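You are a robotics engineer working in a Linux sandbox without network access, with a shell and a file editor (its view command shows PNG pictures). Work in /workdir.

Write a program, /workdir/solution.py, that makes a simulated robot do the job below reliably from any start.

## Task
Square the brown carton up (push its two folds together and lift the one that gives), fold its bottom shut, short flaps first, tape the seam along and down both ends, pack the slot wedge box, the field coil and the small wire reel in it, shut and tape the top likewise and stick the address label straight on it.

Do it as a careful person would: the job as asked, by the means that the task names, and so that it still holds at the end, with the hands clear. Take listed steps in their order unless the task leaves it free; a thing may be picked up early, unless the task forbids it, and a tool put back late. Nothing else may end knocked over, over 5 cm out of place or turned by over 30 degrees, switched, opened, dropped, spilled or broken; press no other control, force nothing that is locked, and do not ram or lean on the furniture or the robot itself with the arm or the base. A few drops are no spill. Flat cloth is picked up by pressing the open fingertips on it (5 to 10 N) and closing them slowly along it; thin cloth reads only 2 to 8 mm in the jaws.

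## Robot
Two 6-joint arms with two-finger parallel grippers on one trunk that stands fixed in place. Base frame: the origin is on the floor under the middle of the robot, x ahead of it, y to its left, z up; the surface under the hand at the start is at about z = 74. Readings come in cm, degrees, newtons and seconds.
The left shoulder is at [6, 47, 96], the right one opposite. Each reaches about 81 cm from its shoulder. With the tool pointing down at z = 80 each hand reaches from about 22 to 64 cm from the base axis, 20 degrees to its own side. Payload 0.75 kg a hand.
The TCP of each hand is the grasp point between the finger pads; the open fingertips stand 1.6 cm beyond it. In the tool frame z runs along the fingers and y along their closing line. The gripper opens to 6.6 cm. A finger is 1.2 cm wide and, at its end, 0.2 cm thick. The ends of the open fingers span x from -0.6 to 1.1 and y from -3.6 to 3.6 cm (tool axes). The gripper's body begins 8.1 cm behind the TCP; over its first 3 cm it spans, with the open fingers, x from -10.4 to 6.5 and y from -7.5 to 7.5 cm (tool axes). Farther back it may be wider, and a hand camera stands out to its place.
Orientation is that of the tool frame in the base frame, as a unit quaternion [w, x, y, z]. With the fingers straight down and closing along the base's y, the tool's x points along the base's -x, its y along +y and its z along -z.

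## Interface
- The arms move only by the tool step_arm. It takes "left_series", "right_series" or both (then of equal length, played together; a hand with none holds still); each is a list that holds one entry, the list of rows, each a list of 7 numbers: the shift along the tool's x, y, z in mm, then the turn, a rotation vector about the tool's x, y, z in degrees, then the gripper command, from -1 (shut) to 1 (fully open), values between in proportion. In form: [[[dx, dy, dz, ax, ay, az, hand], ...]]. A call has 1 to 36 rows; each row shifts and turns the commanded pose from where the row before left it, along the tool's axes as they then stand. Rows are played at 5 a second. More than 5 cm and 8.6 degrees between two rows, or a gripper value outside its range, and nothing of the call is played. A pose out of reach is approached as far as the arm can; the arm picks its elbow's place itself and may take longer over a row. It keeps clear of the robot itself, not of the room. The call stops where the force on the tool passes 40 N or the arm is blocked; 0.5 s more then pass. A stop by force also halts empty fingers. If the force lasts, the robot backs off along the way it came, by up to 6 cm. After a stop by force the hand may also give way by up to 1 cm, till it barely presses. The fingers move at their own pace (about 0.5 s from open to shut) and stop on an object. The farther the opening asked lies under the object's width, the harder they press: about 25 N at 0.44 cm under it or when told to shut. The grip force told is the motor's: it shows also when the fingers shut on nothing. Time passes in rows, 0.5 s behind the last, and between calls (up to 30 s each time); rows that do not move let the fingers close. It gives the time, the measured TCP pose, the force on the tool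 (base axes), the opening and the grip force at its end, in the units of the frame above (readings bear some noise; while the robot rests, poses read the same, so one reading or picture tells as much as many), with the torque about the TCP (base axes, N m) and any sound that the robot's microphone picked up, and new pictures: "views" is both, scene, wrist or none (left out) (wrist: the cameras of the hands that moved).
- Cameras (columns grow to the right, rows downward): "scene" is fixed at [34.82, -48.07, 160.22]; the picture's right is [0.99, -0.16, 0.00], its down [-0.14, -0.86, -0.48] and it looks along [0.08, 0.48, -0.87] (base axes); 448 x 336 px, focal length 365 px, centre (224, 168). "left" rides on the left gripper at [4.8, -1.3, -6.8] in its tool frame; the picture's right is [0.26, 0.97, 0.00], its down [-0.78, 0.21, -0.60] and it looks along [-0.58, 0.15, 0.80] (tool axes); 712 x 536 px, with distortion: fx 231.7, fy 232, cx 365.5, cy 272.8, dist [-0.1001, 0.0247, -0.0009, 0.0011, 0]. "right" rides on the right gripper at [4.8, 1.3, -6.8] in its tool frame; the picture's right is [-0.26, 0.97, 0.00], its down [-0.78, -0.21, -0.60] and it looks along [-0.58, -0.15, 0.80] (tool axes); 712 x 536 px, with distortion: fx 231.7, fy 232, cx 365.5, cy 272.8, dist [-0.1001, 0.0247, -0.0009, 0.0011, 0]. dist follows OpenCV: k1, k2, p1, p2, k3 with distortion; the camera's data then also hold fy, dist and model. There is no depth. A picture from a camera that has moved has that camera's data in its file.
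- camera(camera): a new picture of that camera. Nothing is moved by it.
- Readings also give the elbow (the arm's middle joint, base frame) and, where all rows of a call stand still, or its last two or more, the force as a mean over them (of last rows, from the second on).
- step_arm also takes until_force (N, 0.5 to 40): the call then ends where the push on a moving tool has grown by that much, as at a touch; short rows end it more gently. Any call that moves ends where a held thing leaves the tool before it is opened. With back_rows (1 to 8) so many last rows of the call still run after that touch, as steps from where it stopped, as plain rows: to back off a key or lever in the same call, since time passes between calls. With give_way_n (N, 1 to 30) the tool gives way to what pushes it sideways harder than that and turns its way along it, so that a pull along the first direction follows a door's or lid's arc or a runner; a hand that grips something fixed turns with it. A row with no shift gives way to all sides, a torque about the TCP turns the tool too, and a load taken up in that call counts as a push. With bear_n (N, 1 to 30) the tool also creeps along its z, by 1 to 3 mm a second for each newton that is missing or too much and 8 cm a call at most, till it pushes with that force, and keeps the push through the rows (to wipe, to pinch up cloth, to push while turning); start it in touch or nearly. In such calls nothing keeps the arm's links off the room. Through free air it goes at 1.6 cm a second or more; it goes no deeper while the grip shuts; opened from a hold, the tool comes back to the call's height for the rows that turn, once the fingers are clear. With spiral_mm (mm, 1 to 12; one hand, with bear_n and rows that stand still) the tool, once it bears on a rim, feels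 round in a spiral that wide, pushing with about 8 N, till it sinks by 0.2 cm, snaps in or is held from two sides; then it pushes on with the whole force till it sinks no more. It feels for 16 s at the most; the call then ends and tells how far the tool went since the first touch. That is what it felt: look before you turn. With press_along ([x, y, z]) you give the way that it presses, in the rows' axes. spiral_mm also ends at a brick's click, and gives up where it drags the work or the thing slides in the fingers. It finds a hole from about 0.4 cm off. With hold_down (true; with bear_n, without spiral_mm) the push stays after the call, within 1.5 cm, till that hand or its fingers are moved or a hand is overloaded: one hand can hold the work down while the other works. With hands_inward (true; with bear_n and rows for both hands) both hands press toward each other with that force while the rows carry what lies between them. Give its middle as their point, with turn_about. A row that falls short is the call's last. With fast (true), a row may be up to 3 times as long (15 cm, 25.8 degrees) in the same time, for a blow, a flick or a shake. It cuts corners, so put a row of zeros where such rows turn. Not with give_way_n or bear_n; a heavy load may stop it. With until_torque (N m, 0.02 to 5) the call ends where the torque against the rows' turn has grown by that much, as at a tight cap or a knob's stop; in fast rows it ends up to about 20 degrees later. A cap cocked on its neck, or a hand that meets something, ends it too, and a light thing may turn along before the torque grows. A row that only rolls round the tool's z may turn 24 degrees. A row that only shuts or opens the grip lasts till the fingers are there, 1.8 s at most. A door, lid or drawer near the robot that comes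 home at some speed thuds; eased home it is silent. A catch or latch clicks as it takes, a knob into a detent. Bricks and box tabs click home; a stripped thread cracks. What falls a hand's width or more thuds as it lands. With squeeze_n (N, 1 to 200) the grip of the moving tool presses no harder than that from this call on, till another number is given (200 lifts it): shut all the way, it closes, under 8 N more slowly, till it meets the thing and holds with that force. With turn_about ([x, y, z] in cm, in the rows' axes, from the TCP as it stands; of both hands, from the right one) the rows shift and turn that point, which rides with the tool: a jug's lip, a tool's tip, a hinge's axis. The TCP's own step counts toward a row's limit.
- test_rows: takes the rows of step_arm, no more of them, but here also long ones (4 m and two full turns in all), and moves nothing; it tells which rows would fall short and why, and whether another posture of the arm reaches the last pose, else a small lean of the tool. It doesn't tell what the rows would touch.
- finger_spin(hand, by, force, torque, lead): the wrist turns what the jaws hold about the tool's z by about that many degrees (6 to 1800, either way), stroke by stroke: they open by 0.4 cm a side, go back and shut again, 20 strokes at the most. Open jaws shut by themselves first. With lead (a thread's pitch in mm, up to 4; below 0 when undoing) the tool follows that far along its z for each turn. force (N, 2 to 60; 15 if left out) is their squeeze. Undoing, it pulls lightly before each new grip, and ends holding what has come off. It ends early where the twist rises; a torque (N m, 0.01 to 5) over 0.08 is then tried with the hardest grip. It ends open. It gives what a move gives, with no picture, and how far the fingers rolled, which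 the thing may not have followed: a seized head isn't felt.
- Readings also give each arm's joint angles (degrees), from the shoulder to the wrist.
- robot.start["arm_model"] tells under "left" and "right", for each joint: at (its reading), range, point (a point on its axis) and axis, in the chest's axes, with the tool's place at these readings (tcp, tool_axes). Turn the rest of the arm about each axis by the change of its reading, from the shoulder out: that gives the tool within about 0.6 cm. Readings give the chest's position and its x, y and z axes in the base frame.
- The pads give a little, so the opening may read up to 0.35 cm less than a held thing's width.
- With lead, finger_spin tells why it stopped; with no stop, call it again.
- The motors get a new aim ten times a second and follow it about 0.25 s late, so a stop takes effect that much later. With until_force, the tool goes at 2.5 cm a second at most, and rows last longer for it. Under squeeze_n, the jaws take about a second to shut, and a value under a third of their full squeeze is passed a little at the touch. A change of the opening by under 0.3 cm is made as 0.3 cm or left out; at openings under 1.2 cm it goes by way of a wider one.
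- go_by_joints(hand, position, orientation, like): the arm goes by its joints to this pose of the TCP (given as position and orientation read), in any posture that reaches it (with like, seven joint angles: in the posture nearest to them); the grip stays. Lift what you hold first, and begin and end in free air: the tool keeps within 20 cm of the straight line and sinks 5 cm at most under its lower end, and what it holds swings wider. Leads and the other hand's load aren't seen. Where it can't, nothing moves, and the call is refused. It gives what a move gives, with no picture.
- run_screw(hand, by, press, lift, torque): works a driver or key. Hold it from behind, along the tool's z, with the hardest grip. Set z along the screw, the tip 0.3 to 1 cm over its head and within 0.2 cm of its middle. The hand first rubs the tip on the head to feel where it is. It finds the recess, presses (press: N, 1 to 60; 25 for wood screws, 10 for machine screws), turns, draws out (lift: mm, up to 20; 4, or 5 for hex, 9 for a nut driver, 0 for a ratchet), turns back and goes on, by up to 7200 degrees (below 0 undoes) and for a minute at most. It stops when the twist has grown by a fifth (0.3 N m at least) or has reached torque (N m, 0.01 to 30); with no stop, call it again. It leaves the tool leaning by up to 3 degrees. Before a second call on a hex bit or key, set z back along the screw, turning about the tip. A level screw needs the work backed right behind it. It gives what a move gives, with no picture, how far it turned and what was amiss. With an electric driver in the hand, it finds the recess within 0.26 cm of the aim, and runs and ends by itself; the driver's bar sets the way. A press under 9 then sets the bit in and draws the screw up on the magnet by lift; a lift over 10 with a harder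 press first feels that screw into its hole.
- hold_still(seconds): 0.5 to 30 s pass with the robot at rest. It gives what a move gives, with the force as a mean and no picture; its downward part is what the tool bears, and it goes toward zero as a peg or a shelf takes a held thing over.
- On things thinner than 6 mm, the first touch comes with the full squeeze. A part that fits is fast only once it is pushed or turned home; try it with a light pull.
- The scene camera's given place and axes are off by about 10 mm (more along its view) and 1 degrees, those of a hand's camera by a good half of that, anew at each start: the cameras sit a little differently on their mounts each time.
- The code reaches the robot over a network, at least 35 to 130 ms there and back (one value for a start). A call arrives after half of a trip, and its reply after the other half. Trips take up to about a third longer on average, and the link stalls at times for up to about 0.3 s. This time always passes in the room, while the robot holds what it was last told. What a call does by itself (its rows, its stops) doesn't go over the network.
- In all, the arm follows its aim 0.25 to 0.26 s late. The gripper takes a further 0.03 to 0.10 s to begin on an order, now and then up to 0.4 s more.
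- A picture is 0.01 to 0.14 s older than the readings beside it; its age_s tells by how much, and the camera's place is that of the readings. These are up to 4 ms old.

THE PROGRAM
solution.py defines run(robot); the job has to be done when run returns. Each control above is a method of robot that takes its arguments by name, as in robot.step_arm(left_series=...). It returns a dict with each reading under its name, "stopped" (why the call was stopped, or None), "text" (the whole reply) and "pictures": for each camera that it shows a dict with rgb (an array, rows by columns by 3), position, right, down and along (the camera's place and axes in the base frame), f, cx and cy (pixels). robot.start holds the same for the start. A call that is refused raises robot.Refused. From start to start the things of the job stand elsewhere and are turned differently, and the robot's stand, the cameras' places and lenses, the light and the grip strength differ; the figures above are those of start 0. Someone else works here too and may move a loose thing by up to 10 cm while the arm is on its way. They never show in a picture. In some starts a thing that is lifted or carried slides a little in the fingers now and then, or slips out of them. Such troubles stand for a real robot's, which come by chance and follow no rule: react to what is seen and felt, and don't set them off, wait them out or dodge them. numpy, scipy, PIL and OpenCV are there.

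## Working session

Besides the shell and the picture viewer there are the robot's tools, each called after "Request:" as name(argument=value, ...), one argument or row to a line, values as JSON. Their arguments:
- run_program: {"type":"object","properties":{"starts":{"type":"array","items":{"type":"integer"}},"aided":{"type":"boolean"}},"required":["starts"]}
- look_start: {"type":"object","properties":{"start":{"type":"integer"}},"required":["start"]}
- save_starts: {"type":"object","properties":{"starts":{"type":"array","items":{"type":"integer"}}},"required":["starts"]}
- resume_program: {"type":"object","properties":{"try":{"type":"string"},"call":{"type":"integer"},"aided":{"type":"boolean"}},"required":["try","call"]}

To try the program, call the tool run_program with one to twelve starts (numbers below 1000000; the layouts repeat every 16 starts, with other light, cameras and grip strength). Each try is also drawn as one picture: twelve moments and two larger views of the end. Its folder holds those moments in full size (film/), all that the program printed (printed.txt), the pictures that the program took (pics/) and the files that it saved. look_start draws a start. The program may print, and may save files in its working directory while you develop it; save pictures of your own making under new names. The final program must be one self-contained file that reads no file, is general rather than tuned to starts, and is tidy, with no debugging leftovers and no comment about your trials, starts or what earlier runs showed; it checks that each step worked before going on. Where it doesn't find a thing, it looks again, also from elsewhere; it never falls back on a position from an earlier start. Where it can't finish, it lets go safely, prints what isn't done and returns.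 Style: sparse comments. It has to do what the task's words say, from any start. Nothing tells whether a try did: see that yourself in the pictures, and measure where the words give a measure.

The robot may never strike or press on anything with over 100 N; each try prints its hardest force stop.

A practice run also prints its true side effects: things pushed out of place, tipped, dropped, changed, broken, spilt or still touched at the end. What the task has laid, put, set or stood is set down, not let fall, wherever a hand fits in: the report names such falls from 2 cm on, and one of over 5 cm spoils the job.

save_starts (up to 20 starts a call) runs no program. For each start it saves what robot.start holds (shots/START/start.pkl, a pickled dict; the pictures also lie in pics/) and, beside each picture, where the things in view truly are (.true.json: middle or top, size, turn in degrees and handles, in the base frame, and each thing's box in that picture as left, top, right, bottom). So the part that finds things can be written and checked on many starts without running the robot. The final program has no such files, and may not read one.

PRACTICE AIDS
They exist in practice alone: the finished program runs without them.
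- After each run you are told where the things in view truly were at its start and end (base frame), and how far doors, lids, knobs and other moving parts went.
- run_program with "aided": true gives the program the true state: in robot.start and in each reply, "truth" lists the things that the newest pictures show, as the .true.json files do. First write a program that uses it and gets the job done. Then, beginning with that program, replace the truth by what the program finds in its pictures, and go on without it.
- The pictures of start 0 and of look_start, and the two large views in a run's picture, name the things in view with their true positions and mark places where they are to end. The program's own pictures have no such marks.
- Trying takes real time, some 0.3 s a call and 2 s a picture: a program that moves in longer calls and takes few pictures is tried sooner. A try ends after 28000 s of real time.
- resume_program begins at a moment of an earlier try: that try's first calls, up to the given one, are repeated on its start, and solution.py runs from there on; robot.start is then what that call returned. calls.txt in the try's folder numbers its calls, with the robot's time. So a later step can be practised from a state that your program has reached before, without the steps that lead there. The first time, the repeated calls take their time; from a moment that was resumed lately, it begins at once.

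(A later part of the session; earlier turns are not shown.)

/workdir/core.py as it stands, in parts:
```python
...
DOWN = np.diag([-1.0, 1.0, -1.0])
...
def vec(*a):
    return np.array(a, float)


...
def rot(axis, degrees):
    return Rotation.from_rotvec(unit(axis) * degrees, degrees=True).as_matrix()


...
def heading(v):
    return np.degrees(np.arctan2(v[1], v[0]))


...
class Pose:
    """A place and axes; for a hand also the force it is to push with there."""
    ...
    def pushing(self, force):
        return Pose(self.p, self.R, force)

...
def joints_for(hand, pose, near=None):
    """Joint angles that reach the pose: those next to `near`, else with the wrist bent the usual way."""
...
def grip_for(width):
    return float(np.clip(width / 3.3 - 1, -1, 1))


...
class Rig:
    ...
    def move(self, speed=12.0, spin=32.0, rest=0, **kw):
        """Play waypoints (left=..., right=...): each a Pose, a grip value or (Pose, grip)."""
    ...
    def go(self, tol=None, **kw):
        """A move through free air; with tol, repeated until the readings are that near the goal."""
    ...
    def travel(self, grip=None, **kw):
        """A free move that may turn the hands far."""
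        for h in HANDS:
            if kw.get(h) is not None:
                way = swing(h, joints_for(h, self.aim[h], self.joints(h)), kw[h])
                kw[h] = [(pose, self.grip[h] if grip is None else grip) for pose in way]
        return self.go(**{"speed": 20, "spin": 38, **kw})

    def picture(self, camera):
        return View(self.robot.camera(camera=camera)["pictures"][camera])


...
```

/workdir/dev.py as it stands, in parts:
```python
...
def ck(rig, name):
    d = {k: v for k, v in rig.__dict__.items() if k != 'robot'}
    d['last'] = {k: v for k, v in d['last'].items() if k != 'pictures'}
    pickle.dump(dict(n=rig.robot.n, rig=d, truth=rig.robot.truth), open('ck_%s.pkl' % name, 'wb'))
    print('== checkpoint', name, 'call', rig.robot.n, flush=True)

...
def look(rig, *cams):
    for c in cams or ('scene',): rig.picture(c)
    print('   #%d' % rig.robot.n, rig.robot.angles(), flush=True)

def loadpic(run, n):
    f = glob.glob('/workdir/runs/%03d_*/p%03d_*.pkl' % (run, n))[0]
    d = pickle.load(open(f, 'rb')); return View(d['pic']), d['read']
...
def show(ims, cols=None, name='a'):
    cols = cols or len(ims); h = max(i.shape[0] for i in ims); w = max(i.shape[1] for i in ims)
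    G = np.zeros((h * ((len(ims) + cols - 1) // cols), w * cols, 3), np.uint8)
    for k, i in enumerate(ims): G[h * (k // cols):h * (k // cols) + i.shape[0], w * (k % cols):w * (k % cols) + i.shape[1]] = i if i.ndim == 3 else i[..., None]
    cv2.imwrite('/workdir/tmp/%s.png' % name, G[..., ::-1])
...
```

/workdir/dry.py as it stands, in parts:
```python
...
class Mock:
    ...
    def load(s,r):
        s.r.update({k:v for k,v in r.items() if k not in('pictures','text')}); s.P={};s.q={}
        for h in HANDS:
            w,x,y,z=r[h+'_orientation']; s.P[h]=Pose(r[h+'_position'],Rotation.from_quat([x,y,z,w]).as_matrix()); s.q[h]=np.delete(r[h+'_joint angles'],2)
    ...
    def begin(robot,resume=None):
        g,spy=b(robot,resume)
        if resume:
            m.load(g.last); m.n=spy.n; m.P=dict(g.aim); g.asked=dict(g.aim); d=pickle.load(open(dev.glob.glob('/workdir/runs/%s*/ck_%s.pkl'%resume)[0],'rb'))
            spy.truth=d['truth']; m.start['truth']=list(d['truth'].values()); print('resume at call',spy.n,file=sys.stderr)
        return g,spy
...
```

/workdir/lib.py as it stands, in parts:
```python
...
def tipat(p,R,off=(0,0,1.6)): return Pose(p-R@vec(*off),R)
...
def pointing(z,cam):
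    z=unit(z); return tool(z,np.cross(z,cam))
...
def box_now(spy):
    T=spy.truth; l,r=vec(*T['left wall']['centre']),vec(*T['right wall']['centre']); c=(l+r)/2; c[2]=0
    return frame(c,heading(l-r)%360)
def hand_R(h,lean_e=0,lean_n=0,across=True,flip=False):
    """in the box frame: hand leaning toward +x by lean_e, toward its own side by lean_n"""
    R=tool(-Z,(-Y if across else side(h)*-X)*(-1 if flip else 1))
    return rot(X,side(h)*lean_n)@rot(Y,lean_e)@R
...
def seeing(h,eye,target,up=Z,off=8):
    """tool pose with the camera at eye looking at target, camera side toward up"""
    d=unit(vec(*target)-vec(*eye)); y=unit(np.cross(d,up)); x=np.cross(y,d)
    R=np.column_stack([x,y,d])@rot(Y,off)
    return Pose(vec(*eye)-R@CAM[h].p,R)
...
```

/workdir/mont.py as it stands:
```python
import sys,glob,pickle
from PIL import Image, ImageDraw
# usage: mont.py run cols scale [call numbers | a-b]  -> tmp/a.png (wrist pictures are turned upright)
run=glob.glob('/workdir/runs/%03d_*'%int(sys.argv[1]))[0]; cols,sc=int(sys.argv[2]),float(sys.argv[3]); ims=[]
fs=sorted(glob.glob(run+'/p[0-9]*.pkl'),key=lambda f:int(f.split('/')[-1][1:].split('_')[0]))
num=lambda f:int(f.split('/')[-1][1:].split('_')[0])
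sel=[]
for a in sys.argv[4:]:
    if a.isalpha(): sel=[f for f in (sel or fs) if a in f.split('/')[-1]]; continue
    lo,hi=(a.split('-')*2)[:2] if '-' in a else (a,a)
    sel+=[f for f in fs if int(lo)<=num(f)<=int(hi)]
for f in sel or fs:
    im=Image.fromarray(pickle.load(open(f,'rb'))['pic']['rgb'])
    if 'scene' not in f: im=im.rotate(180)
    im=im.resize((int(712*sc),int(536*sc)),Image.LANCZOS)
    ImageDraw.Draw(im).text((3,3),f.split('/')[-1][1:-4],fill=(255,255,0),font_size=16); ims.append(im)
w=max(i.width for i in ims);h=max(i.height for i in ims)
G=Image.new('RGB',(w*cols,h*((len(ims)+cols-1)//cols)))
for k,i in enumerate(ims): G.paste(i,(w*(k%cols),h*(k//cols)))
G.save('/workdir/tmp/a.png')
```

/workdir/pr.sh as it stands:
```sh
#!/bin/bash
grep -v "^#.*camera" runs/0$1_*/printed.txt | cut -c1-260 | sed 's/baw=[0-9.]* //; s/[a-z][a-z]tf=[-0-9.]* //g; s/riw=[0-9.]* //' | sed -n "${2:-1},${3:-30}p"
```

```bash
cd /workdir && python3 - <<'EOF'
from lib import *
out=pickle.load(open('runs/064_start8/probe.pkl','rb'))
ok=[('every row' in t or 'another posture' in t) for p,R,t in out]
A=np.array(ok).reshape(3,4,6,2)
for a in A:
    for r in a: print(' '.join(''.join('o' if x else 'x' for x in c) for c in r))
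    print()
rows=[]
for (p,R,t),o in zip(out,ok):
    w=p-20*R[:,2]; q=joints_for('right',Pose(p,R)); rows.append((o,*w,*q))
rows=np.array(rows)
print(rows[rows[:,0]==0][:,1:][np.argsort(rows[rows[:,0]==0][:,6])][:22])
print(rows[rows[:,0]==1][:,1:][np.argsort(-rows[rows[:,0]==1][:,6])][:8])
EOF
```

```text
ox xx xx xx xx oo
ox ox xx ox ox oo
ox ox oo oo oo oo
oo oo oo oo oo oo

ox ox xx xx xx xx
oo ox ox xx xx ox
oo ox xx xx ox oo
oo oo oo oo oo oo

xx xx xx xx oo oo
xx xx ox ox oo oo
ox ox oo oo oo oo
oo oo oo oo oo oo

[[  13.7  -17.    89.5   75.5   33.   128.3  -59.8   78.8   72.8]
 [   9.7  -24.3   89.5   80.8   29.   144.7  -77.1   71.3   83.5]
 [  11.3  -24.9   93.2   76.5   19.3  146.8  -75.9   62.5   74.3]
 [  13.5  -25.7   96.6   70.6   10.6  147.4  -72.    53.6   62.2]
 [  25.2  -54.7   88.3  -21.9   31.9  148.5   88.2   70.    89.6]
 [  24.1  -57.8   89.5  -30.9   28.6  148.5   78.1   70.6   93. ]
 [  24.7  -56.2   93.2  -26.2   18.1  150.7   77.6   61.8  102.7]
 [  24.5  -52.8   88.3  -17.4   32.   150.9   95.6   70.3   86.9]
 [  23.3  -55.9   89.5  -27.1   28.5  151.7   84.9   70.    89.8]
 [   9.6  -28.5   89.5   78.8   28.5  152.8  -89.7   70.    91.5]
 [  23.9  -54.3   93.2  -22.    17.3  153.6   84.8   60.4  100.5]
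 [  13.6  -29.4   96.6   66.6    7.2  154.2  -85.3   48.9   65.4]
 [  11.3  -28.9   93.2   73.6   17.1  154.5  -89.5   59.7   80.3]
 [  11.4  -32.4   88.3   69.6   33.5  158.  -113.9   74.4  101.2]
 [  14.9  -32.4   94.4   58.6   12.6  158.4 -114.2   45.8   79.2]
 [  20.4  -49.9   88.3  -11.3   34.2  159.5  112.8   74.9   76.6]
 [   8.1  -32.4   89.5   81.7   29.9  160.5 -101.9   71.8  100.8]
 [  12.2  -32.4   96.6   66.9    3.8  160.9  -99.7   45.6   70.2]
 [  19.3  -51.    88.3  -16.6   34.9  160.9  117.7   76.9   75.1]
 [  18.8  -52.7   89.5  -24.1   30.4  161.8  100.1   71.7   77.2]
 [   9.9  -32.4   93.2   75.1   15.9  161.9 -103.7   59.5   87.6]
 [  18.9  -48.9   88.3   -8.5   35.8  162.3  127.4   80.5   74.8]]
[[  15.5  -42.9   96.6   23.5   -1.5  171.4  174.7   40.    91.2]
 [  17.8  -43.7   94.4   15.8   10.9  167.7  165.5   48.6   90.5]
 [  18.1  -43.2   94.4   17.3   10.9  166.8  156.5   47.9   91.2]
 [  18.   -43.6   99.5   16.1  -12.1  166.6  146.5   16.3  111.6]
 [  17.9  -41.6   94.4   24.4   11.   166.1  176.3   47.1   90.2]
 [  15.6  -38.1   94.4   42.8   11.   166.  -145.8   47.6   87.8]
 [  18.3  -43.1   99.5   17.6  -11.2  165.7  130.3   18.7  120.7]
 [  19.5  -48.3   96.6   -5.7    1.6  165.4  115.7   43.2  105.4]]
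```

```bash
cd /workdir && cat > exp.py <<'EOF'
from lib import *
def run(robot):
    g,spy=begin(robot,('062','c')); top=84.4
    B=box_now(spy); t=spy.truth['address label']; L=Pose(t['centre'],rot(Z,t['yaw']+90))
    g.go(right=g.aim['right']+10*Z)
    g.travel(left=seeing('left',vec(30,-8,97),vec(32,-33,82)))
    def say(c='right'): 
        g.picture('scene'); g.picture(c); t=spy.fresh.get('address label',{}); print('    ',[t.get(k) for k in ('centre','yaw','tilt','foot_top_z','size')])
    def K(pitch,rel=-8): return tipat(vec(-3.4,0,0),pointing(rot(Z,rel)@rot(Y,pitch)@X,-rot(Z,rel)@Y))
    P=L@K(45)+.2*Z
    g.travel(right=P+L.R@vec(-3.5,0,8),grip=.1); g.go(right=P+L.R@vec(-3.5,0,.5),tol=.3); say()
    g.go(right=P,speed=5); say(); ck(g,'a')
    g.move(right=-1.,rest=3); say()
    g.move(right=P+L.R@vec(-1,0,2.5),speed=4); say()
    g.move(right=P+L.R@vec(-1,0,6),speed=4); say()
    g.go(right=P+L.R@vec(0,0,13),speed=6); say(); ck(g,'b')
    T=B@Pose((0,3.8,top),rot(Z,180))
    g.travel(left=seeing('left',B@vec(0,-16,top+13),B@vec(0,3,top+3)))
    g.travel(right=T@K(25,0)+12*Z,speed=12); say(); look(g,'left')
    ck(g,'c')
EOF
python3 dry.py 8
```

```text
dry ok: calls 347 rows 95resume at call 321
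DRY call 322 right room/pos/q 25.054465897821274 [ 30.4 -33.   88. ] [  29.4  -15.8  149.     2.1   20.9 -149.9] jump 6
DRY call 323 right room/pos/q 99 jump 0
DRY call 324 right room/pos/q 19.838853837609292 [ 27.3 -34.2  90.8] [ 60.7 -24.2 158.2 -66.5  42.3  21.1] jump 14
DRY call 337 right room/pos/q 19.12762603640138 [ 29.8 -33.8  86. ] [ 53.8  -7.4 158.9 -92.9  34.8  47.5] jump 4
DRY call 340 right room/pos/q 22.083465573899502 [ 30.  -33.8  90. ] [ 53.3 -18.1 155.9 -74.1  36.1  24. ] jump 7
DRY call 343 right room/pos/q 99 jump 0
```

Request:
resume_program(
  try="062_start8",
  call=321,
  aided=true,
)

```text
start 8: the program ran to its end; ended at 441 s after 26 calls; force stops 0; side effects: pk label is still touched; picture: runs/065_start8/film.png
truly, at the start (base frame, cm): brown carton middle [46.4, 6.7, 74.2], turned -86.0 degrees; slot wedge box middle [42.7, 32.4, 76.1], turned -86.0 degrees; brown carton inside top [42.0, 6.4, 81.8], turned -86.0 degrees; field coil middle [51.3, 37.8, 76.2], turned -86.0 degrees; small wire reel middle [52.0, 28.0, 76.5], turned -86.0 degrees; address label middle [35.3, -33.2, 81.5], turned -82.0 degrees; packing board middle [47.5, 32.7, 74.3], turned -86.0 degrees; brown carton back bottom flap middle [38.6, -8.8, 75.1], turned to 0.0 degrees (shut 90.0, open 0.0); brown carton back wall middle [47.5, -8.2, 75.1], turned to 178.0 degrees (shut 90.0, open 0.0); brown carton front bottom flap middle [37.6, 6.1, 74.2], turned to 0.0 degrees (shut 90.0, open 0.0); brown carton left bottom flap middle [37.8, 9.2, 74.8], turned to 0.0 degrees (shut 90.0, open 0.0); brown carton left wall middle [46.2, 9.8, 74.8], turned to 2.0 degrees (shut 90.0, open 0.0); label feeder middle [38.6, -32.7, 77.7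], turned -82.0 degrees; brown carton back top flap middle [56.4, -7.6, 75.1], turned to 0.0 degrees (shut 90.0, open 0.0); brown carton left top flap middle [54.7, 10.4, 74.8], turned to 0.0 degrees (shut 90.0, open 0.0); brown carton front top flap middle [55.3, 7.4, 74.2], turned to 0.0 degrees (shut 90.0, open 0.0)
truly, at the end (base frame, cm): slot wedge box middle [44.6, 35.0, 76.1], turned -96.0 degrees; field coil middle [54.0, 38.8, 76.2], turned -96.0 degrees; small wire reel middle [53.0, 29.1, 76.5], turned -97.0 degrees; address label middle [32.8, -6.8, 95.0], turned -129.0 degrees; brown carton left top flap middle [48.1, 7.6, 83.9], turned to 90.1 degrees (shut 90.0, open 0.0); brown carton back top flap middle [48.2, -0.5, 84.3], turned to 90.1 degrees (shut 90.0, open 0.0); brown carton left wall middle [46.1, 10.8, 79.2], turned to 88.5 degrees (shut 90.0, open 0.0); brown carton back wall middle [44.9, -2.4, 79.2], turned to 91.5 degrees (shut 90.0, open 0.0); brown carton front top flap middle [54.7, 3.6, 84.3], turned to 90.1 degrees (shut 90.0, open 0.0); brown carton right top flap middle [54.8, -4.5, 83.9], turned to 90.8 degrees (shut 90.0, open 0.0); brown carton right wall middle [56.7, -7.7, 79.2], turned to 88.5 degrees (shut 90.0, open 0.0); packing board middle [49.4, 34.6, 74.3], turned -97.0 degrees; carton leaflet middle [77.3, -2.6, 87.3], turned -87.0 degrees; label feeder middle [38.6, -32.7, 77.7], turned -82.0 degrees
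truly, parts that move: brown carton back bottom flap turns from 90 (shut) to 0 (open) degrees: 0 at the start, 0 to 90 on the way, 90 at the end; brown carton back wall turns from 90 (shut) to 0 (open) degrees: 178 at the start, 91.5 to 178 on the way, 91.5 at the end; brown carton front bottom flap turns from 90 (shut) to 0 (open) degrees: 0 at the start, 0 to 0 on the way, 0 at the end; brown carton left bottom flap turns from 90 (shut) to 0 (open) degrees: 0 at the start, 0 to 0 on the way, 0 at the end; brown carton left wall turns from 90 (shut) to 0 (open) degrees: 2 at the start, 2 to 88.5 on the way, 88.5 at the end; brown carton back top flap turns from 90 (shut) to 0 (open) degrees: 0 at the start, 0 to 90.2 on the way, 90.1 at the end; brown carton left top flap turns from 90 (shut) to 0 (open) degrees: 0 at the start, 0 to 90.2 on the way, 90.1 at the end; brown carton front top flap turns from 90 (shut) to 0 (open) degrees: 0 at the start, 0 to 90.1 on the way, 90.1 at the end
#322 mv t=415.8 | R[30.6 -32.9 96.2] F[0 -0 -7] w5.0
#323 mv t=418.7 | L[28.9 -12.5 90.1] F[-4 9 3] w6.6
#324 mv t=422.3 | R[27.2 -34.2 90.6] F[2 0 4] w3.6
#325 mv t=423.7 | R[27.2 -34.2 83.9] F[2 2 5] w3.6 right hand out of reach, approached as far as the arm can: row 4 (row 4: the arm would meet the robot's body; short by 0.7 cm and 0.0 degrees)
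     [[35.3, -33.2, 81.5], -82.0, 0, [81.4, 81.6], [6.0, 10.0, 0.0]]
#328 mv t=425.1 | R[30.9 -33.7 82.7] F[-5 -4 4] w3.6
     [[35.3, -33.2, 81.5], -82.0, 0, [81.4, 81.6], [6.0, 10.0, 0.0]]
== checkpoint a call 330
#331 mv t=426.8 | R[31.1 -33.3 83.2] F[-12 -6 14] w0.3
     [[35.6, -32.9, 82.7], -83.0, 14, [81.5, 83.8], [6.0, 10.0, 0.0]]
#334 mv t=428.3 | R[29.9 -33.8 85.5] F[5 8 -7] w0.0
     [[34.1, -34.0, 83.6], -89.0, 21, [81.5, 85.6], [6.0, 10.0, 0.0]]
#337 mv t=430.0 | R[29.9 -33.6 89.1] F[1 1 -8] w0.0
     [[33.1, -33.9, 85.5], -93.0, 51, [81.7, 89.4], [6.0, 10.0, 0.0]]
#340 mv t=431.9 | R[30.9 -33.6 96.2] F[1 0 -8] w0.0
     [[34.6, -34.5, 93.2], -94.0, 49, [89.5, 96.9], [6.0, 10.0, 0.0]]
== checkpoint b call 342
#343 mv t=435.0 | L[42.6 6.1 90.6] F[-12 7 2] w6.6
#344 mv t=440.4 | R[30.8 -4.2 96.8] F[-2 -18 0] w0.0
     [[32.8, -6.8, 95.0], -129.0, 34, [92.1, 97.8], [6.0, 10.0, 0.0]]
   #347 batf=90.1 frtf=90.1 letf=90.1 ritf=90.8 | 
== checkpoint c call 347
```

```bash
cd /workdir && ./pr.sh 65 1 30 | cut -c1-200; python3 - <<'EOF'
from dev import *
import glob
ims=[]
for f in sorted(glob.glob('runs/065*/p3*_right.pkl'))+sorted(glob.glob('runs/065*/p3*_left.pkl')):
    im=pickle.load(open(f,'rb'))['pic']['rgb']
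    if 'right' in f: im=np.rot90(im[60:460,160:560],-1)
    else: im=im[60:460,160:560]
    im=np.ascontiguousarray(im); cv2.putText(im,f[-13:-4],(4,16),0,.55,(255,255,0),2); ims.append(im)
show(ims,4)
EOF
```

```text
#322 mv t=415.8 | R[30.6 -32.9 96.2] F[0 -0 -7] w5.0
#323 mv t=418.7 | L[28.9 -12.5 90.1] F[-4 9 3] w6.6
#324 mv t=422.3 | R[27.2 -34.2 90.6] F[2 0 4] w3.6
#325 mv t=423.7 | R[27.2 -34.2 83.9] F[2 2 5] w3.6 right hand out of reach, approached as far as the arm can: row 4 (row 4: the arm would meet the robot's body; short by 0.7 cm and 0.0 degrees)
     [[35.3, -33.2, 81.5], -82.0, 0, [81.4, 81.6], [6.0, 10.0, 0.0]]
#328 mv t=425.1 | R[30.9 -33.7 82.7] F[-5 -4 4] w3.6
     [[35.3, -33.2, 81.5], -82.0, 0, [81.4, 81.6], [6.0, 10.0, 0.0]]
== checkpoint a call 330
#331 mv t=426.8 | R[31.1 -33.3 83.2] F[-12 -6 14] w0.3
     [[35.6, -32.9, 82.7], -83.0, 14, [81.5, 83.8], [6.0, 10.0, 0.0]]
#334 mv t=428.3 | R[29.9 -33.8 85.5] F[5 8 -7] w0.0
     [[34.1, -34.0, 83.6], -89.0, 21, [81.5, 85.6], [6.0, 10.0, 0.0]]
#337 mv t=430.0 | R[29.9 -33.6 89.1] F[1 1 -8] w0.0
     [[33.1, -33.9, 85.5], -93.0, 51, [81.7, 89.4], [6.0, 10.0, 0.0]]
#340 mv t=431.9 | R[30.9 -33.6 96.2] F[1 0 -8] w0.0
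     [[34.6, -34.5, 93.2], -94.0, 49, [89.5, 96.9], [6.0, 10.0, 0.0]]
== checkpoint b call 342
#343 mv t=435.0 | L[42.6 6.1 90.6] F[-12 7 2] w6.6
#344 mv t=440.4 | R[30.8 -4.2 96.8] F[-2 -18 0] w0.0
     [[32.8, -6.8, 95.0], -129.0, 34, [92.1, 97.8], [6.0, 10.0, 0.0]]
   #347 | 
== checkpoint c call 347
```

View /workdir/tmp/a.png

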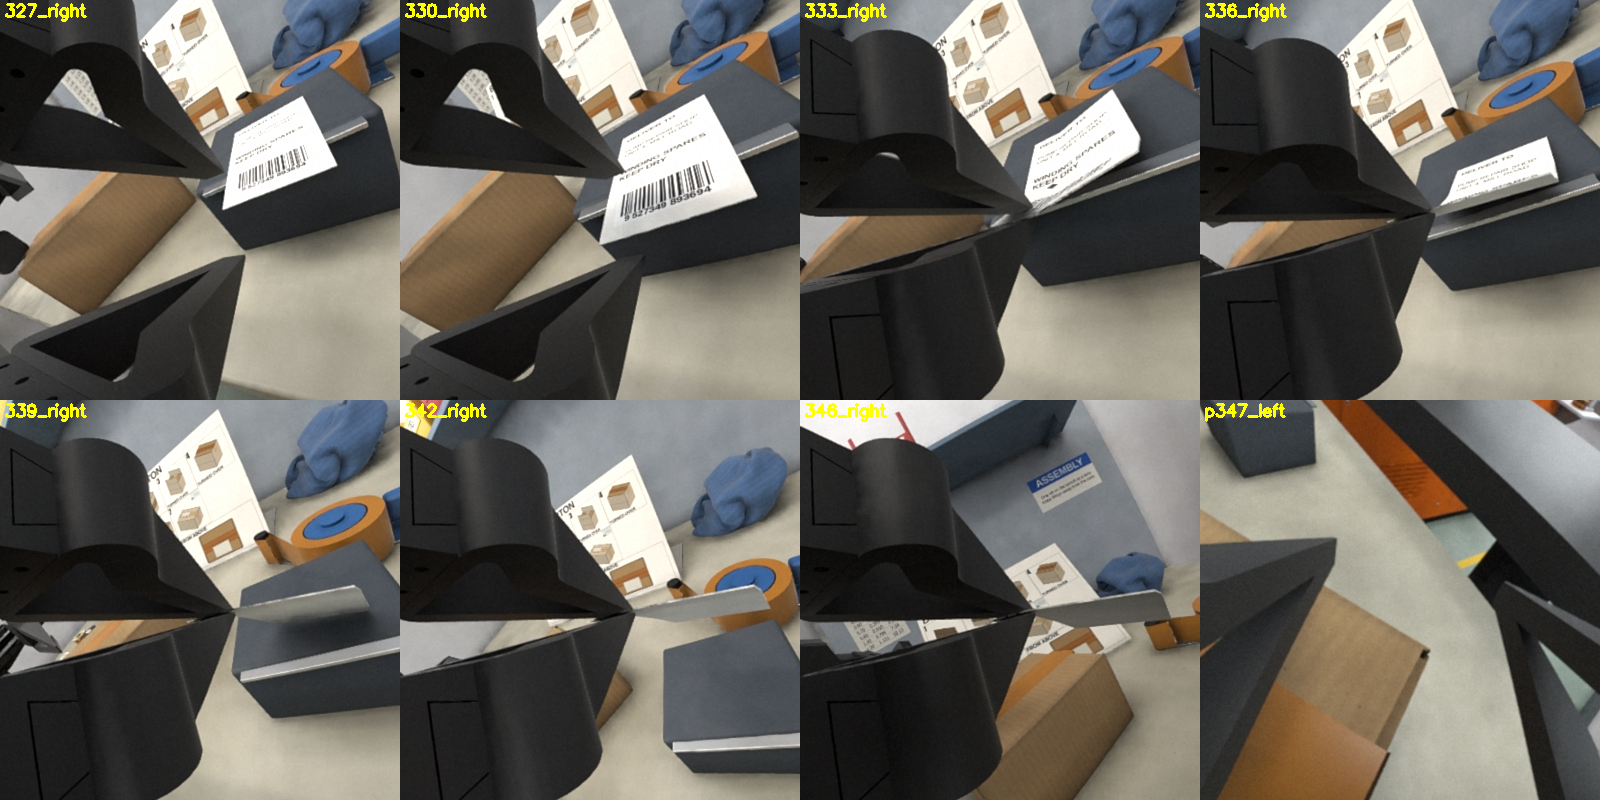

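```bash
cd /workdir && cat > exp.py <<'EOF'
from lib import *
def run(robot):
    g,spy=begin(robot,('065','b')); top=84.4
    B=box_now(spy); print(B.p,heading(B.R[:,0]))
    def say(c='right'): 
        g.picture('scene'); g.picture(c); t=spy.fresh.get('address label',{}); print('    ',[t.get(k) for k in ('centre','yaw','tilt','foot_top_z')])
    def K(pitch,rel=4): return tipat(vec(-3.6,0,0),pointing(rot(Z,rel)@rot(Y,pitch)@X,-rot(Z,rel)@Y))
    T=B@Pose((1,3.8,top),rot(Z,180))
    g.go(left=g.aim['left']+vec(0,0,8)); g.travel(left=Pose((38,25,102),DOWN))
    g.travel(right=T@K(25)+14*Z,speed=12); g.go(right=T@K(25)+7*Z,tol=.3); say(); ck(g,'a')
    for z in (4,2.5,1.2): g.move(right=T@K(25)+z*Z,speed=4); say()
    g.move(right=(T@K(25)+.3*Z).pushing(-3*Z),speed=4); say(); ck(g,'b')
    g.move(right=(T@K(25)+.9*Z,grip_for(1.4)),rest=2); say()
    g.move(right=T@K(25)+.9*Z+B.R@vec(4,0,0),speed=3); say()
    g.go(right=T@K(25)+8*Z+B.R@vec(5,0,0)); say()
    ck(g,'c')
EOF
python3 dry.py 8; python3 - <<'EOF'
from dev import *
for n in (326,341,345):
    v,r=loadpic(65,n); print(n,[(t['name'][13:],t['centre']) for t in r['truth'] if 'wall' in t['name']])
EOF
```

```text
dry ok: calls 369 rows 66
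326 [('back wall', [34.1, -12.2, 79.2]), ('left wall', [29.0, 0.0, 79.2]), ('right wall', [47.1, -11.3, 79.2])]
341 [('back wall', [34.2, -12.3, 79.2]), ('left wall', [29.0, 0.0, 79.2])]
345 [('left wall', [46.1, 10.8, 79.2]), ('back wall', [44.9, -2.4, 79.2]), ('right wall', [56.7, -7.7, 79.2])]resume at call 342
DRY call 343 right room/pos/q 99 jump 0
DRY call 344 right room/pos/q 99 jump 0
```

Request:
resume_program(
  try="065_start8",
  call=342,
  aided=true,
)

```text
start 8: the program ran to its end; ended at 452 s after 27 calls; force stops 0; side effects: pk label is still touched; picture: runs/066_start8/film.png
truly, at the start (base frame, cm): brown carton middle [46.4, 6.7, 74.2], turned -86.0 degrees; slot wedge box middle [42.7, 32.4, 76.1], turned -86.0 degrees; brown carton inside top [42.0, 6.4, 81.8], turned -86.0 degrees; field coil middle [51.3, 37.8, 76.2], turned -86.0 degrees; small wire reel middle [52.0, 28.0, 76.5], turned -86.0 degrees; address label middle [35.3, -33.2, 81.5], turned -82.0 degrees; packing board middle [47.5, 32.7, 74.3], turned -86.0 degrees; brown carton back bottom flap middle [38.6, -8.8, 75.1], turned to 0.0 degrees (shut 90.0, open 0.0); brown carton back wall middle [47.5, -8.2, 75.1], turned to 178.0 degrees (shut 90.0, open 0.0); brown carton front bottom flap middle [37.6, 6.1, 74.2], turned to 0.0 degrees (shut 90.0, open 0.0); brown carton left bottom flap middle [37.8, 9.2, 74.8], turned to 0.0 degrees (shut 90.0, open 0.0); brown carton left wall middle [46.2, 9.8, 74.8], turned to 2.0 degrees (shut 90.0, open 0.0); label feeder middle [38.6, -32.7, 77.7], turned -82.0 degrees; brown carton back top flap middle [56.4, -7.6, 75.1], turned to 0.0 degrees (shut 90.0, open 0.0); brown carton left top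 flap middle [54.7, 10.4, 74.8], turned to 0.0 degrees (shut 90.0, open 0.0); brown carton front top flap middle [55.3, 7.4, 74.2], turned to 0.0 degrees (shut 90.0, open 0.0)
truly, at the end (base frame, cm): brown carton middle [35.5, 4.0, 79.2], turned -44.0 degrees; slot wedge box middle [44.6, 35.0, 76.1], turned -96.0 degrees; field coil middle [54.0, 38.8, 76.2], turned -96.0 degrees; small wire reel middle [53.0, 29.1, 76.5], turned -97.0 degrees; address label middle [26.9, -4.8, 89.1], turned -146.0 degrees; brown carton back top flap middle [27.7, -4.5, 84.3], turned to 90.1 degrees (shut 90.0, open 0.0); brown carton left top flap middle [25.4, 3.3, 83.9], turned to 89.9 degrees (shut 90.0, open 0.0); brown carton front top flap middle [32.8, 1.3, 84.3], turned to 90.0 degrees (shut 90.0, open 0.0); brown carton right top flap middle [35.1, -6.4, 83.9], turned to 90.5 degrees (shut 90.0, open 0.0); brown carton back wall middle [25.1, -7.2, 79.3], turned to 91.5 degrees (shut 90.0, open 0.0); brown carton left wall middle [22.6, 5.8, 79.2], turned to 88.5 degrees (shut 90.0, open 0.0); brown carton right wall middle [37.9, -9.0, 79.2], turned to 88.5 degrees (shut 90.0, open 0.0); packing board middle [49.4, 34.6, 74.3], turned -97.0 degrees; label feeder middle [38.6, -32.7, 77.7], turned -82.0 degrees
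truly, parts that move: brown carton back bottom flap turns from 90 (shut) to 0 (open) degrees: 0 at the start, 0 to 90 on the way, 90 at the end; brown carton back wall turns from 90 (shut) to 0 (open) degrees: 178 at the start, 91.5 to 178 on the way, 91.5 at the end; brown carton front bottom flap turns from 90 (shut) to 0 (open) degrees: 0 at the start, 0 to 0 on the way, 0 at the end; brown carton left bottom flap turns from 90 (shut) to 0 (open) degrees: 0 at the start, 0 to 89.8 on the way, 89.8 at the end; brown carton left wall turns from 90 (shut) to 0 (open) degrees: 2 at the start, 2 to 88.5 on the way, 88.5 at the end; brown carton back top flap turns from 90 (shut) to 0 (open) degrees: 0 at the start, 0 to 90.2 on the way, 90.1 at the end; brown carton left top flap turns from 90 (shut) to 0 (open) degrees: 0 at the start, 0 to 90.2 on the way, 89.9 at the end; brown carton front top flap turns from 90 (shut) to 0 (open) degrees: 0 at the start, 0 to 90.1 on the way, 90 at the end
[38.  -5.7  0. ] 148.02307967060497
#343 mv t=433.4 | L[28.7 -12.6 97.6] F[1 -2 -7] w6.6
#344 mv t=438.8 | L[38.3 24.9 102.6] F[-9 6 -5] w6.6
#345 mv t=441.8 | R[30.8 -5.7 98.7] F[-1 -13 -0] w0.0
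#346 mv t=442.9 | R[30.8 -5.7 92.0] F[-0 3 5] w0.0
     [[33.4, -7.6, 90.0], -121.0, 34, [87.2, 92.9]]
== checkpoint a call 348
#349 mv t=444.4 | R[30.9 -6.0 89.2] F[0 3 4] w0.0
     [[33.5, -7.9, 87.2], -121.0, 32, [84.5, 90.0]]
#352 mv t=445.5 | R[30.9 -6.0 87.7] F[1 4 4] w0.0
     [[33.8, -8.2, 86.5], -119.0, 23, [84.5, 88.5]]
#355 mv t=446.6 | R[30.9 -6.1 86.2] F[-2 -3 3] w0.0
     [[33.9, -8.4, 85.7], -118.0, 13, [84.5, 86.9]]
#358 mv t=447.7 | R[30.8 -6.1 85.2] F[-2 -8 4] w0.0
     [[33.9, -8.4, 85.2], -118.0, 2, [84.5, 85.9]]
== checkpoint b call 360
#361 mv t=449.0 | R[30.9 -6.2 85.4] F[0 1 -7] w1.4
     [[33.9, -8.4, 85.0], -118.0, 3, [84.5, 85.5]]
#364 mv t=450.9 | R[28.9 -4.5 86.1] F[0 -16 4] w1.4 right hand out of reach, approached as far as the arm can: row 6 (row 6: the arm would meet the robot's body; short by 0.3 cm and 0.0 degrees)
     [[31.5, -6.9, 85.4], -121.0, 12, [84.5, 86.2]]
#367 mv t=452.4 | R[26.0 -3.0 92.6] F[0 1 -6] w1.4
     [[26.9, -4.8, 89.1], -146.0, 55, [84.5, 93.7]]
== checkpoint c call 369
```

```bash
cd /workdir && python3 - <<'EOF'
from dev import *
import glob
ims=[]
for f in sorted(glob.glob('runs/066*/p3*_right.pkl')):
    im=pickle.load(open(f,'rb'))['pic']['rgb']
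    im=np.rot90(im[60:400,240:540],-1)
    im=np.ascontiguousarray(im); cv2.putText(im,f[-13:-4],(4,16),0,.55,(255,255,0),2); ims.append(im)
show(ims,4)
EOF
```

```text
(no output)
```

View /workdir/tmp/a.png

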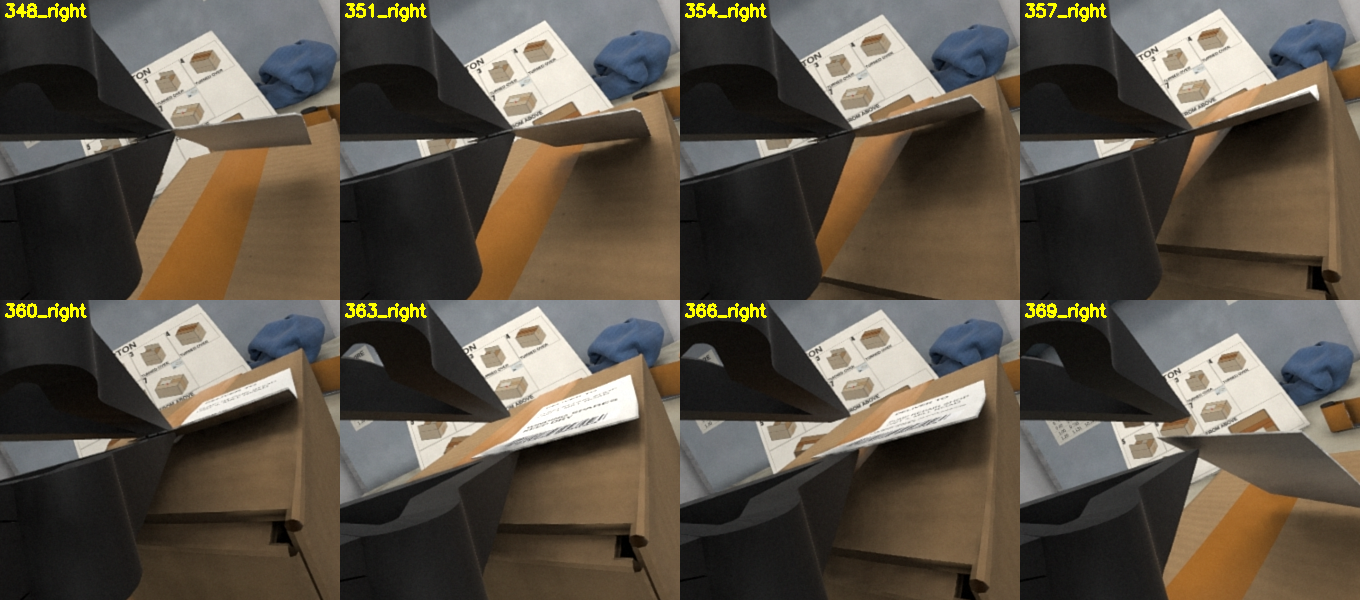

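```bash
cd /workdir && cat > exp.py <<'EOF'
from lib import *
def run(robot):
    g,spy=begin(robot,('066','b')); top=84.4
    B=box_now(spy); print(B.p,heading(B.R[:,0]))
    def say(c='right'): 
        g.picture('scene'); g.picture(c); t=spy.fresh.get('address label',{}); print('    ',[t.get(k) for k in ('centre','yaw','tilt','foot_top_z')],spy.fresh.get('right wall',{}).get('centre'))
    def K(pitch,rel=4): return tipat(vec(-3.6,0,0),pointing(rot(Z,rel)@rot(Y,pitch)@X,-rot(Z,rel)@Y))
    T=B@Pose((1,3.8,top),rot(Z,180))
    def D(e,z,F=0): return (B@tipat(vec(e,3.8,top+z),rot(X,12)@hand_R('left',-12,0))).pushing(-F*Z)
    g.travel(left=D(-1.5,12),grip=grip_for(2.5)); g.go(left=D(-1.5,3),tol=.3); g.move(left=[D(-1.5,.3,3),D(-1.5,0,12)],speed=4); say('left'); ck(g,'a')
    g.move(right=(T@K(25)+.8*Z,grip_for(1.4)),rest=2); say()
    for d in (1,2.2,3.5): g.move(right=T@K(25+4*d)+.8*Z+B.R@vec(d,0,0),speed=3); say()
    g.go(right=T@K(45)+8*Z+B.R@vec(5,0,0)); say()
    g.travel(right=Pose((33,-28,100),DOWN))
    ck(g,'b')
    last=-1.5
    for e in (1,3,5,-3.3):
        g.go(left=[D(last,2.5),D(e,2.5)]); g.move(left=[D(e,.3,3),D(e,0,9)],speed=5); last=e; say('left')
    g.go(left=D(e,10)); say('left')
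    ck(g,'c')
EOF
python3 dry.py 8
```

```text
resume at call 360
Traceback (most recent call last):
  File "/workdir/dry.py", line 56, in <module>
    with contextlib.redirect_stdout(io.StringIO() if len(sys.argv)<3 else sys.stdout): exp.run(m)
                                                                                       ~~~~~~~^^^
  File "/workdir/exp.py", line 10, in run
    g.travel(left=D(-1.5,12),grip=grip_for(2.5)); g.go(left=D(-1.5,3),tol=.3); g.move(left=[D(-1.5,.3,3),D(-1.5,0,12)],speed=4); say('left'); ck(g,'a')
    ~~~~~~~~^^^^^^^^^^^^^^^^^^^^^^^^^^^^^^^^^^^^
  File "/workdir/core.py", line 301, in travel
    way = swing(h, joints_for(h, self.aim[h], self.joints(h)), kw[h])
  File "/workdir/core.py", line 150, in swing
    raise Failed(f"the {hand} hand cannot reach {np.round(goal.p)}")
core.Failed: the left hand cannot reach [ 38. -10.  98.]
```

Request:
resume_program(
  try="066_start8",
  call=360,
  aided=true,
)

```text
start 8: the program crashed; ended at 448 s after 0 calls; force stops 0; side effects: pk label is still touched; picture: runs/067_start8/film.png
truly, at the start (base frame, cm): brown carton middle [46.4, 6.7, 74.2], turned -86.0 degrees; slot wedge box middle [42.7, 32.4, 76.1], turned -86.0 degrees; brown carton inside top [42.0, 6.4, 81.8], turned -86.0 degrees; field coil middle [51.3, 37.8, 76.2], turned -86.0 degrees; small wire reel middle [52.0, 28.0, 76.5], turned -86.0 degrees; address label middle [35.3, -33.2, 81.5], turned -82.0 degrees; packing board middle [47.5, 32.7, 74.3], turned -86.0 degrees; brown carton back bottom flap middle [38.6, -8.8, 75.1], turned to 0.0 degrees (shut 90.0, open 0.0); brown carton back wall middle [47.5, -8.2, 75.1], turned to 178.0 degrees (shut 90.0, open 0.0); brown carton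 front bottom flap middle [37.6, 6.1, 74.2], turned to 0.0 degrees (shut 90.0, open 0.0); brown carton left bottom flap middle [37.8, 9.2, 74.8], turned to 0.0 degrees (shut 90.0, open 0.0); brown carton left wall middle [46.2, 9.8, 74.8], turned to 2.0 degrees (shut 90.0, open 0.0); label feeder middle [38.6, -32.7, 77.7], turned -82.0 degrees; brown carton back top flap middle [56.4, -7.6, 75.1], turned to 0.0 degrees (shut 90.0, open 0.0); brown carton left top flap middle [54.7, 10.4, 74.8], turned to 0.0 degrees (shut 90.0, open 0.0); brown carton front top flap middle [55.3, 7.4, 74.2], turned to 0.0 degrees (shut 90.0, open 0.0)
truly, at the end (base frame, cm): slot wedge box middle [44.6, 35.0, 76.1], turned -96.0 degrees; field coil middle [54.0, 38.8, 76.2], turned -96.0 degrees; small wire reel middle [53.0, 29.1, 76.5], turned -97.0 degrees; address label middle [33.9, -8.4, 85.2], turned -118.0 degrees; brown carton left top flap middle [32.3, -2.0, 83.9], turned to 90.1 degrees (shut 90.0, open 0.0); brown carton back top flap middle [36.2, -9.1, 84.3], turned to 90.1 degrees (shut 90.0, open 0.0); brown carton left wall middle [29.1, 0.0, 79.2], turned to 88.5 degrees (shut 90.0, open 0.0); brown carton front top flap middle [40.0, -2.3, 84.3], turned to 90.0 degrees (shut 90.0, open 0.0); brown carton back wall middle [34.2, -12.3, 79.2], turned to 91.5 degrees (shut 90.0, open 0.0); brown carton back bottom flap middle [36.2, -9.1, 74.2], turned to 90.0 degrees (shut 90.0, open 0.0); brown carton right top flap middle [43.9, -9.4, 83.9], turned to 90.9 degrees (shut 90.0, open 0.0); label feeder middle [38.6, -32.7, 77.7], turned -82.0 degrees; packing board middle [49.4, 34.6, 74.3], turned -97.0 degrees; blue tape gun middle [56.2, -39.3, 76.9], turned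 92.0 degrees
truly, parts that move: brown carton back bottom flap turns from 90 (shut) to 0 (open) degrees: 0 at the start, 0 to 90 on the way, 90 at the end; brown carton back wall turns from 90 (shut) to 0 (open) degrees: 178 at the start, 91.5 to 178 on the way, 91.5 at the end; brown carton front bottom flap turns from 90 (shut) to 0 (open) degrees: 0 at the start, 0 to 0 on the way, 0 at the end; brown carton left bottom flap turns from 90 (shut) to 0 (open) degrees: 0 at the start, 0 to 0 on the way, 0 at the end; brown carton left wall turns from 90 (shut) to 0 (open) degrees: 2 at the start, 2 to 88.5 on the way, 88.5 at the end; brown carton back top flap turns from 90 (shut) to 0 (open) degrees: 0 at the start, 0 to 90.1 on the way, 90.1 at the end; brown carton left top flap turns from 90 (shut) to 0 (open) degrees: 0 at the start, 0 to 90.1 on the way, 90.1 at the end; brown carton front top flap turns from 90 (shut) to 0 (open) degrees: 0 at the start, 0 to 90.1 on the way, 90 at the end
[38.1 -5.7  0. ] 147.88031114902486
Traceback (most recent call last):
  File "/workdir/exp.py", line 10, in run
    g.travel(left=D(-1.5,12),grip=grip_for(2.5)); g.go(left=D(-1.5,3),tol=.3); g.move(left=[D(-1.5,.3,3),D(-1.5,0,12)],speed=4); say('left'); ck(g,'a')
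    ~~~~~~~~^^^^^^^^^^^^^^^^^^^^^^^^^^^^^^^^^^^^
  File "/workdir/core.py", line 301, in travel
    way = swing(h, joints_for(h, self.aim[h], self.joints(h)), kw[h])
  File "/workdir/core.py", line 150, in swing
    raise Failed(f"the {hand} hand cannot reach {np.round(goal.p)}")
core.Failed: the left hand cannot reach [ 38. -10.  98.]
```

```bash
cd /workdir && sed -i "s/rot(X,12)@hand_R('left',-12,0)/hand_R('left',0,32,across=False,flip=True)/; s/D(-1.5/D(-1.8/g; s/last=-1.5/last=-1.8/; s/for e in (1,3,5,-3.3)/for e in (1.5,4)/" exp.py && python3 dry.py 8
```

```text
resume at call 360
Traceback (most recent call last):
  File "/workdir/dry.py", line 56, in <module>
    with contextlib.redirect_stdout(io.StringIO() if len(sys.argv)<3 else sys.stdout): exp.run(m)
                                                                                       ~~~~~~~^^^
  File "/workdir/exp.py", line 10, in run
    g.travel(left=D(-1.8,12),grip=grip_for(2.5)); g.go(left=D(-1.8,3),tol=.3); g.move(left=[D(-1.8,.3,3),D(-1.8,0,12)],speed=4); say('left'); ck(g,'a')
    ~~~~~~~~^^^^^^^^^^^^^^^^^^^^^^^^^^^^^^^^^^^^
  File "/workdir/core.py", line 301, in travel
    way = swing(h, joints_for(h, self.aim[h], self.joints(h)), kw[h])
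  File "/workdir/core.py", line 150, in swing
    raise Failed(f"the {hand} hand cannot reach {np.round(goal.p)}")
core.Failed: the left hand cannot reach [38. -9. 98.]
```

```bash
cd /workdir && sed -i "s/hand_R('left',0,32,/hand_R('left',15,36,/; s/D(-1.8,12)/D(-1.8,9)/; s/D(e,10)/D(e,8)/" exp.py && python3 dry.py 8
```

```text
dry ok: calls 392 rows 72resume at call 360
```

Request:
resume_program(
  try="066_start8",
  call=360,
  aided=true,
)

```text
start 8: the program ran to its end; ended at 471 s after 32 calls; force stops 0; side effects: none; picture: runs/068_start8/film.png
truly, at the start (base frame, cm): brown carton middle [46.4, 6.7, 74.2], turned -86.0 degrees; slot wedge box middle [42.7, 32.4, 76.1], turned -86.0 degrees; brown carton inside top [42.0, 6.4, 81.8], turned -86.0 degrees; field coil middle [51.3, 37.8, 76.2], turned -86.0 degrees; small wire reel middle [52.0, 28.0, 76.5], turned -86.0 degrees; address label middle [35.3, -33.2, 81.5], turned -82.0 degrees; packing board middle [47.5, 32.7, 74.3], turned -86.0 degrees; brown carton back bottom flap middle [38.6, -8.8, 75.1], turned to 0.0 degrees (shut 90.0, open 0.0); brown carton back wall middle [47.5, -8.2, 75.1], turned to 178.0 degrees (shut 90.0, open 0.0); brown carton front bottom flap middle [37.6, 6.1, 74.2], turned to 0.0 degrees (shut 90.0, open 0.0); brown carton left bottom flap middle [37.8, 9.2, 74.8], turned to 0.0 degrees (shut 90.0, open 0.0); brown carton left wall middle [46.2, 9.8, 74.8], turned to 2.0 degrees (shut 90.0, open 0.0); label feeder middle [38.6, -32.7, 77.7], turned -82.0 degrees; brown carton back top flap middle [56.4, -7.6, 75.1], turned to 0.0 degrees (shut 90.0, open 0.0); brown carton left top flap middle [54.7, 10.4, 74.8], turned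 to 0.0 degrees (shut 90.0, open 0.0); brown carton front top flap middle [55.3, 7.4, 74.2], turned to 0.0 degrees (shut 90.0, open 0.0)
truly, at the end (base frame, cm): brown carton middle [42.2, 0.9, 79.2], turned -32.0 degrees; slot wedge box middle [44.6, 35.0, 76.1], turned -96.0 degrees; field coil middle [54.0, 38.8, 76.2], turned -96.0 degrees; small wire reel middle [53.0, 29.1, 76.5], turned -97.0 degrees; address label middle [33.9, -8.4, 84.5], turned -118.0 degrees; brown carton left top flap middle [32.4, -2.0, 83.9], turned to 90.2 degrees (shut 90.0, open 0.0); brown carton back top flap middle [36.3, -9.1, 84.3], turned to 90.3 degrees (shut 90.0, open 0.0); brown carton front top flap middle [40.1, -2.4, 84.3], turned to 90.0 degrees (shut 90.0, open 0.0); brown carton right top flap middle [44.0, -9.5, 83.9], turned to 90.8 degrees (shut 90.0, open 0.0); brown carton back wall middle [34.3, -12.3, 79.2], turned to 91.5 degrees (shut 90.0, open 0.0); brown carton left wall middle [29.2, 0.0, 79.2], turned to 88.5 degrees (shut 90.0, open 0.0); brown carton right wall middle [47.2, -11.5, 79.2], turned to 88.5 degrees (shut 90.0, open 0.0); label feeder middle [38.6, -32.7, 77.7], turned -82.0 degrees; blue tape gun middle [56.2, -39.3, 76.9], turned 92.0 degrees
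truly, parts that move: brown carton back bottom flap turns from 90 (shut) to 0 (open) degrees: 0 at the start, 0 to 90 on the way, 90 at the end; brown carton back wall turns from 90 (shut) to 0 (open) degrees: 178 at the start, 91.5 to 178 on the way, 91.5 at the end; brown carton front bottom flap turns from 90 (shut) to 0 (open) degrees: 0 at the start, 0 to 0 on the way, 0 at the end; brown carton left bottom flap turns from 90 (shut) to 0 (open) degrees: 0 at the start, 0 to 89.7 on the way, 89.7 at the end; brown carton left wall turns from 90 (shut) to 0 (open) degrees: 2 at the start, 2 to 88.5 on the way, 88.5 at the end; brown carton back top flap turns from 90 (shut) to 0 (open) degrees: 0 at the start, 0 to 90.4 on the way, 90.3 at the end; brown carton left top flap turns from 90 (shut) to 0 (open) degrees: 0 at the start, 0 to 90.2 on the way, 90.2 at the end; brown carton front top flap turns from 90 (shut) to 0 (open) degrees: 0 at the start, 0 to 90 on the way, 90 at the end
[38.2 -5.7  0. ] 147.7958710793376
#361 mv t=450.8 | L[37.4 -8.8 94.9] F[-10 13 -1] w2.5
#362 mv t=451.9 | L[37.9 -8.7 88.5] F[1 -1 4] w2.5
#363 mv t=453.9 | L[38.3 -8.9 87.0] F[-8 14 25] w2.5
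     [[34.1, -8.5, 85.2], -118.0, 0, [84.5, 85.8]] [47.3, -11.5, 79.2]
== checkpoint a call 365
#366 mv t=455.2 | R[31.1 -6.2 85.5] F[1 2 -7] w1.4
     [[34.1, -8.5, 85.1], -118.0, 0, [84.5, 85.7]] [47.3, -11.5, 79.2]
#369 mv t=456.2 | R[30.1 -5.5 85.7] F[0 1 -7] w1.4
     [[34.0, -8.5, 84.6], -118.0, 0, [84.5, 84.8]] [47.4, -11.5, 79.2]
#372 mv t=457.3 | R[29.1 -5.0 85.9] F[0 1 -5] w1.4
     [[34.0, -8.5, 84.6], -118.0, 0, [84.4, 84.8]] [47.4, -11.5, 79.2]
#375 mv t=458.6 | R[28.2 -4.2 85.9] F[-0 2 -7] w1.4
     [[34.0, -8.5, 84.6], -118.0, 0, [84.4, 84.8]] [47.4, -11.5, 79.2]
#378 mv t=460.1 | R[27.1 -3.2 93.2] F[1 2 -7] w1.4
     [[34.0, -8.5, 84.6], -118.0, 0, [84.4, 84.8]] [47.4, -11.5, 79.2]
#381 mv t=463.8 | R[32.9 -28.2 100.3] F[10 7 2] w1.4
== checkpoint b call 381
#382 mv t=465.3 | L[35.0 -7.3 87.6] F[12 -14 -4] w2.5
#383 mv t=466.7 | L[35.1 -7.3 86.9] F[3 -3 19] w2.5
     [[34.1, -8.7, 84.6], -117.0, 0, [84.4, 84.7]] [47.4, -11.6, 79.2]
#386 mv t=468.2 | L[32.8 -5.8 88.2] F[10 -15 -3] w2.5
#387 mv t=469.7 | L[33.0 -6.0 86.9] F[-2 6 19] w2.5
     [[34.1, -8.8, 84.5], -117.0, 0, [84.4, 84.5]] None
#390 mv t=471.2 | L[32.9 -5.9 93.6] F[0 -1 -6] w2.5
     [[33.9, -8.4, 84.5], -118.0, 0, [84.4, 84.5]] [47.2, -11.5, 79.2]
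== checkpoint c call 392
```

```bash
cd /workdir && cp exp.py e068.py; python3 - <<'EOF'
from dev import *
import glob
ims=[]
for f in sorted(glob.glob('runs/068*/p3*_right.pkl')):
    im=pickle.load(open(f,'rb'))['pic']['rgb']
    im=np.rot90(im[60:400,240:540],-1)
    im=np.ascontiguousarray(im); cv2.putText(im,f[-13:-4],(4,16),0,.55,(255,255,0),2); ims.append(im)
im=pickle.load(open(sorted(glob.glob('runs/068*/p3*_left.pkl'))[-1],'rb'))['pic']['rgb']; ims.append(im[150:450,200:540])
show(ims,3)
EOF
```

```text
(no output)
```

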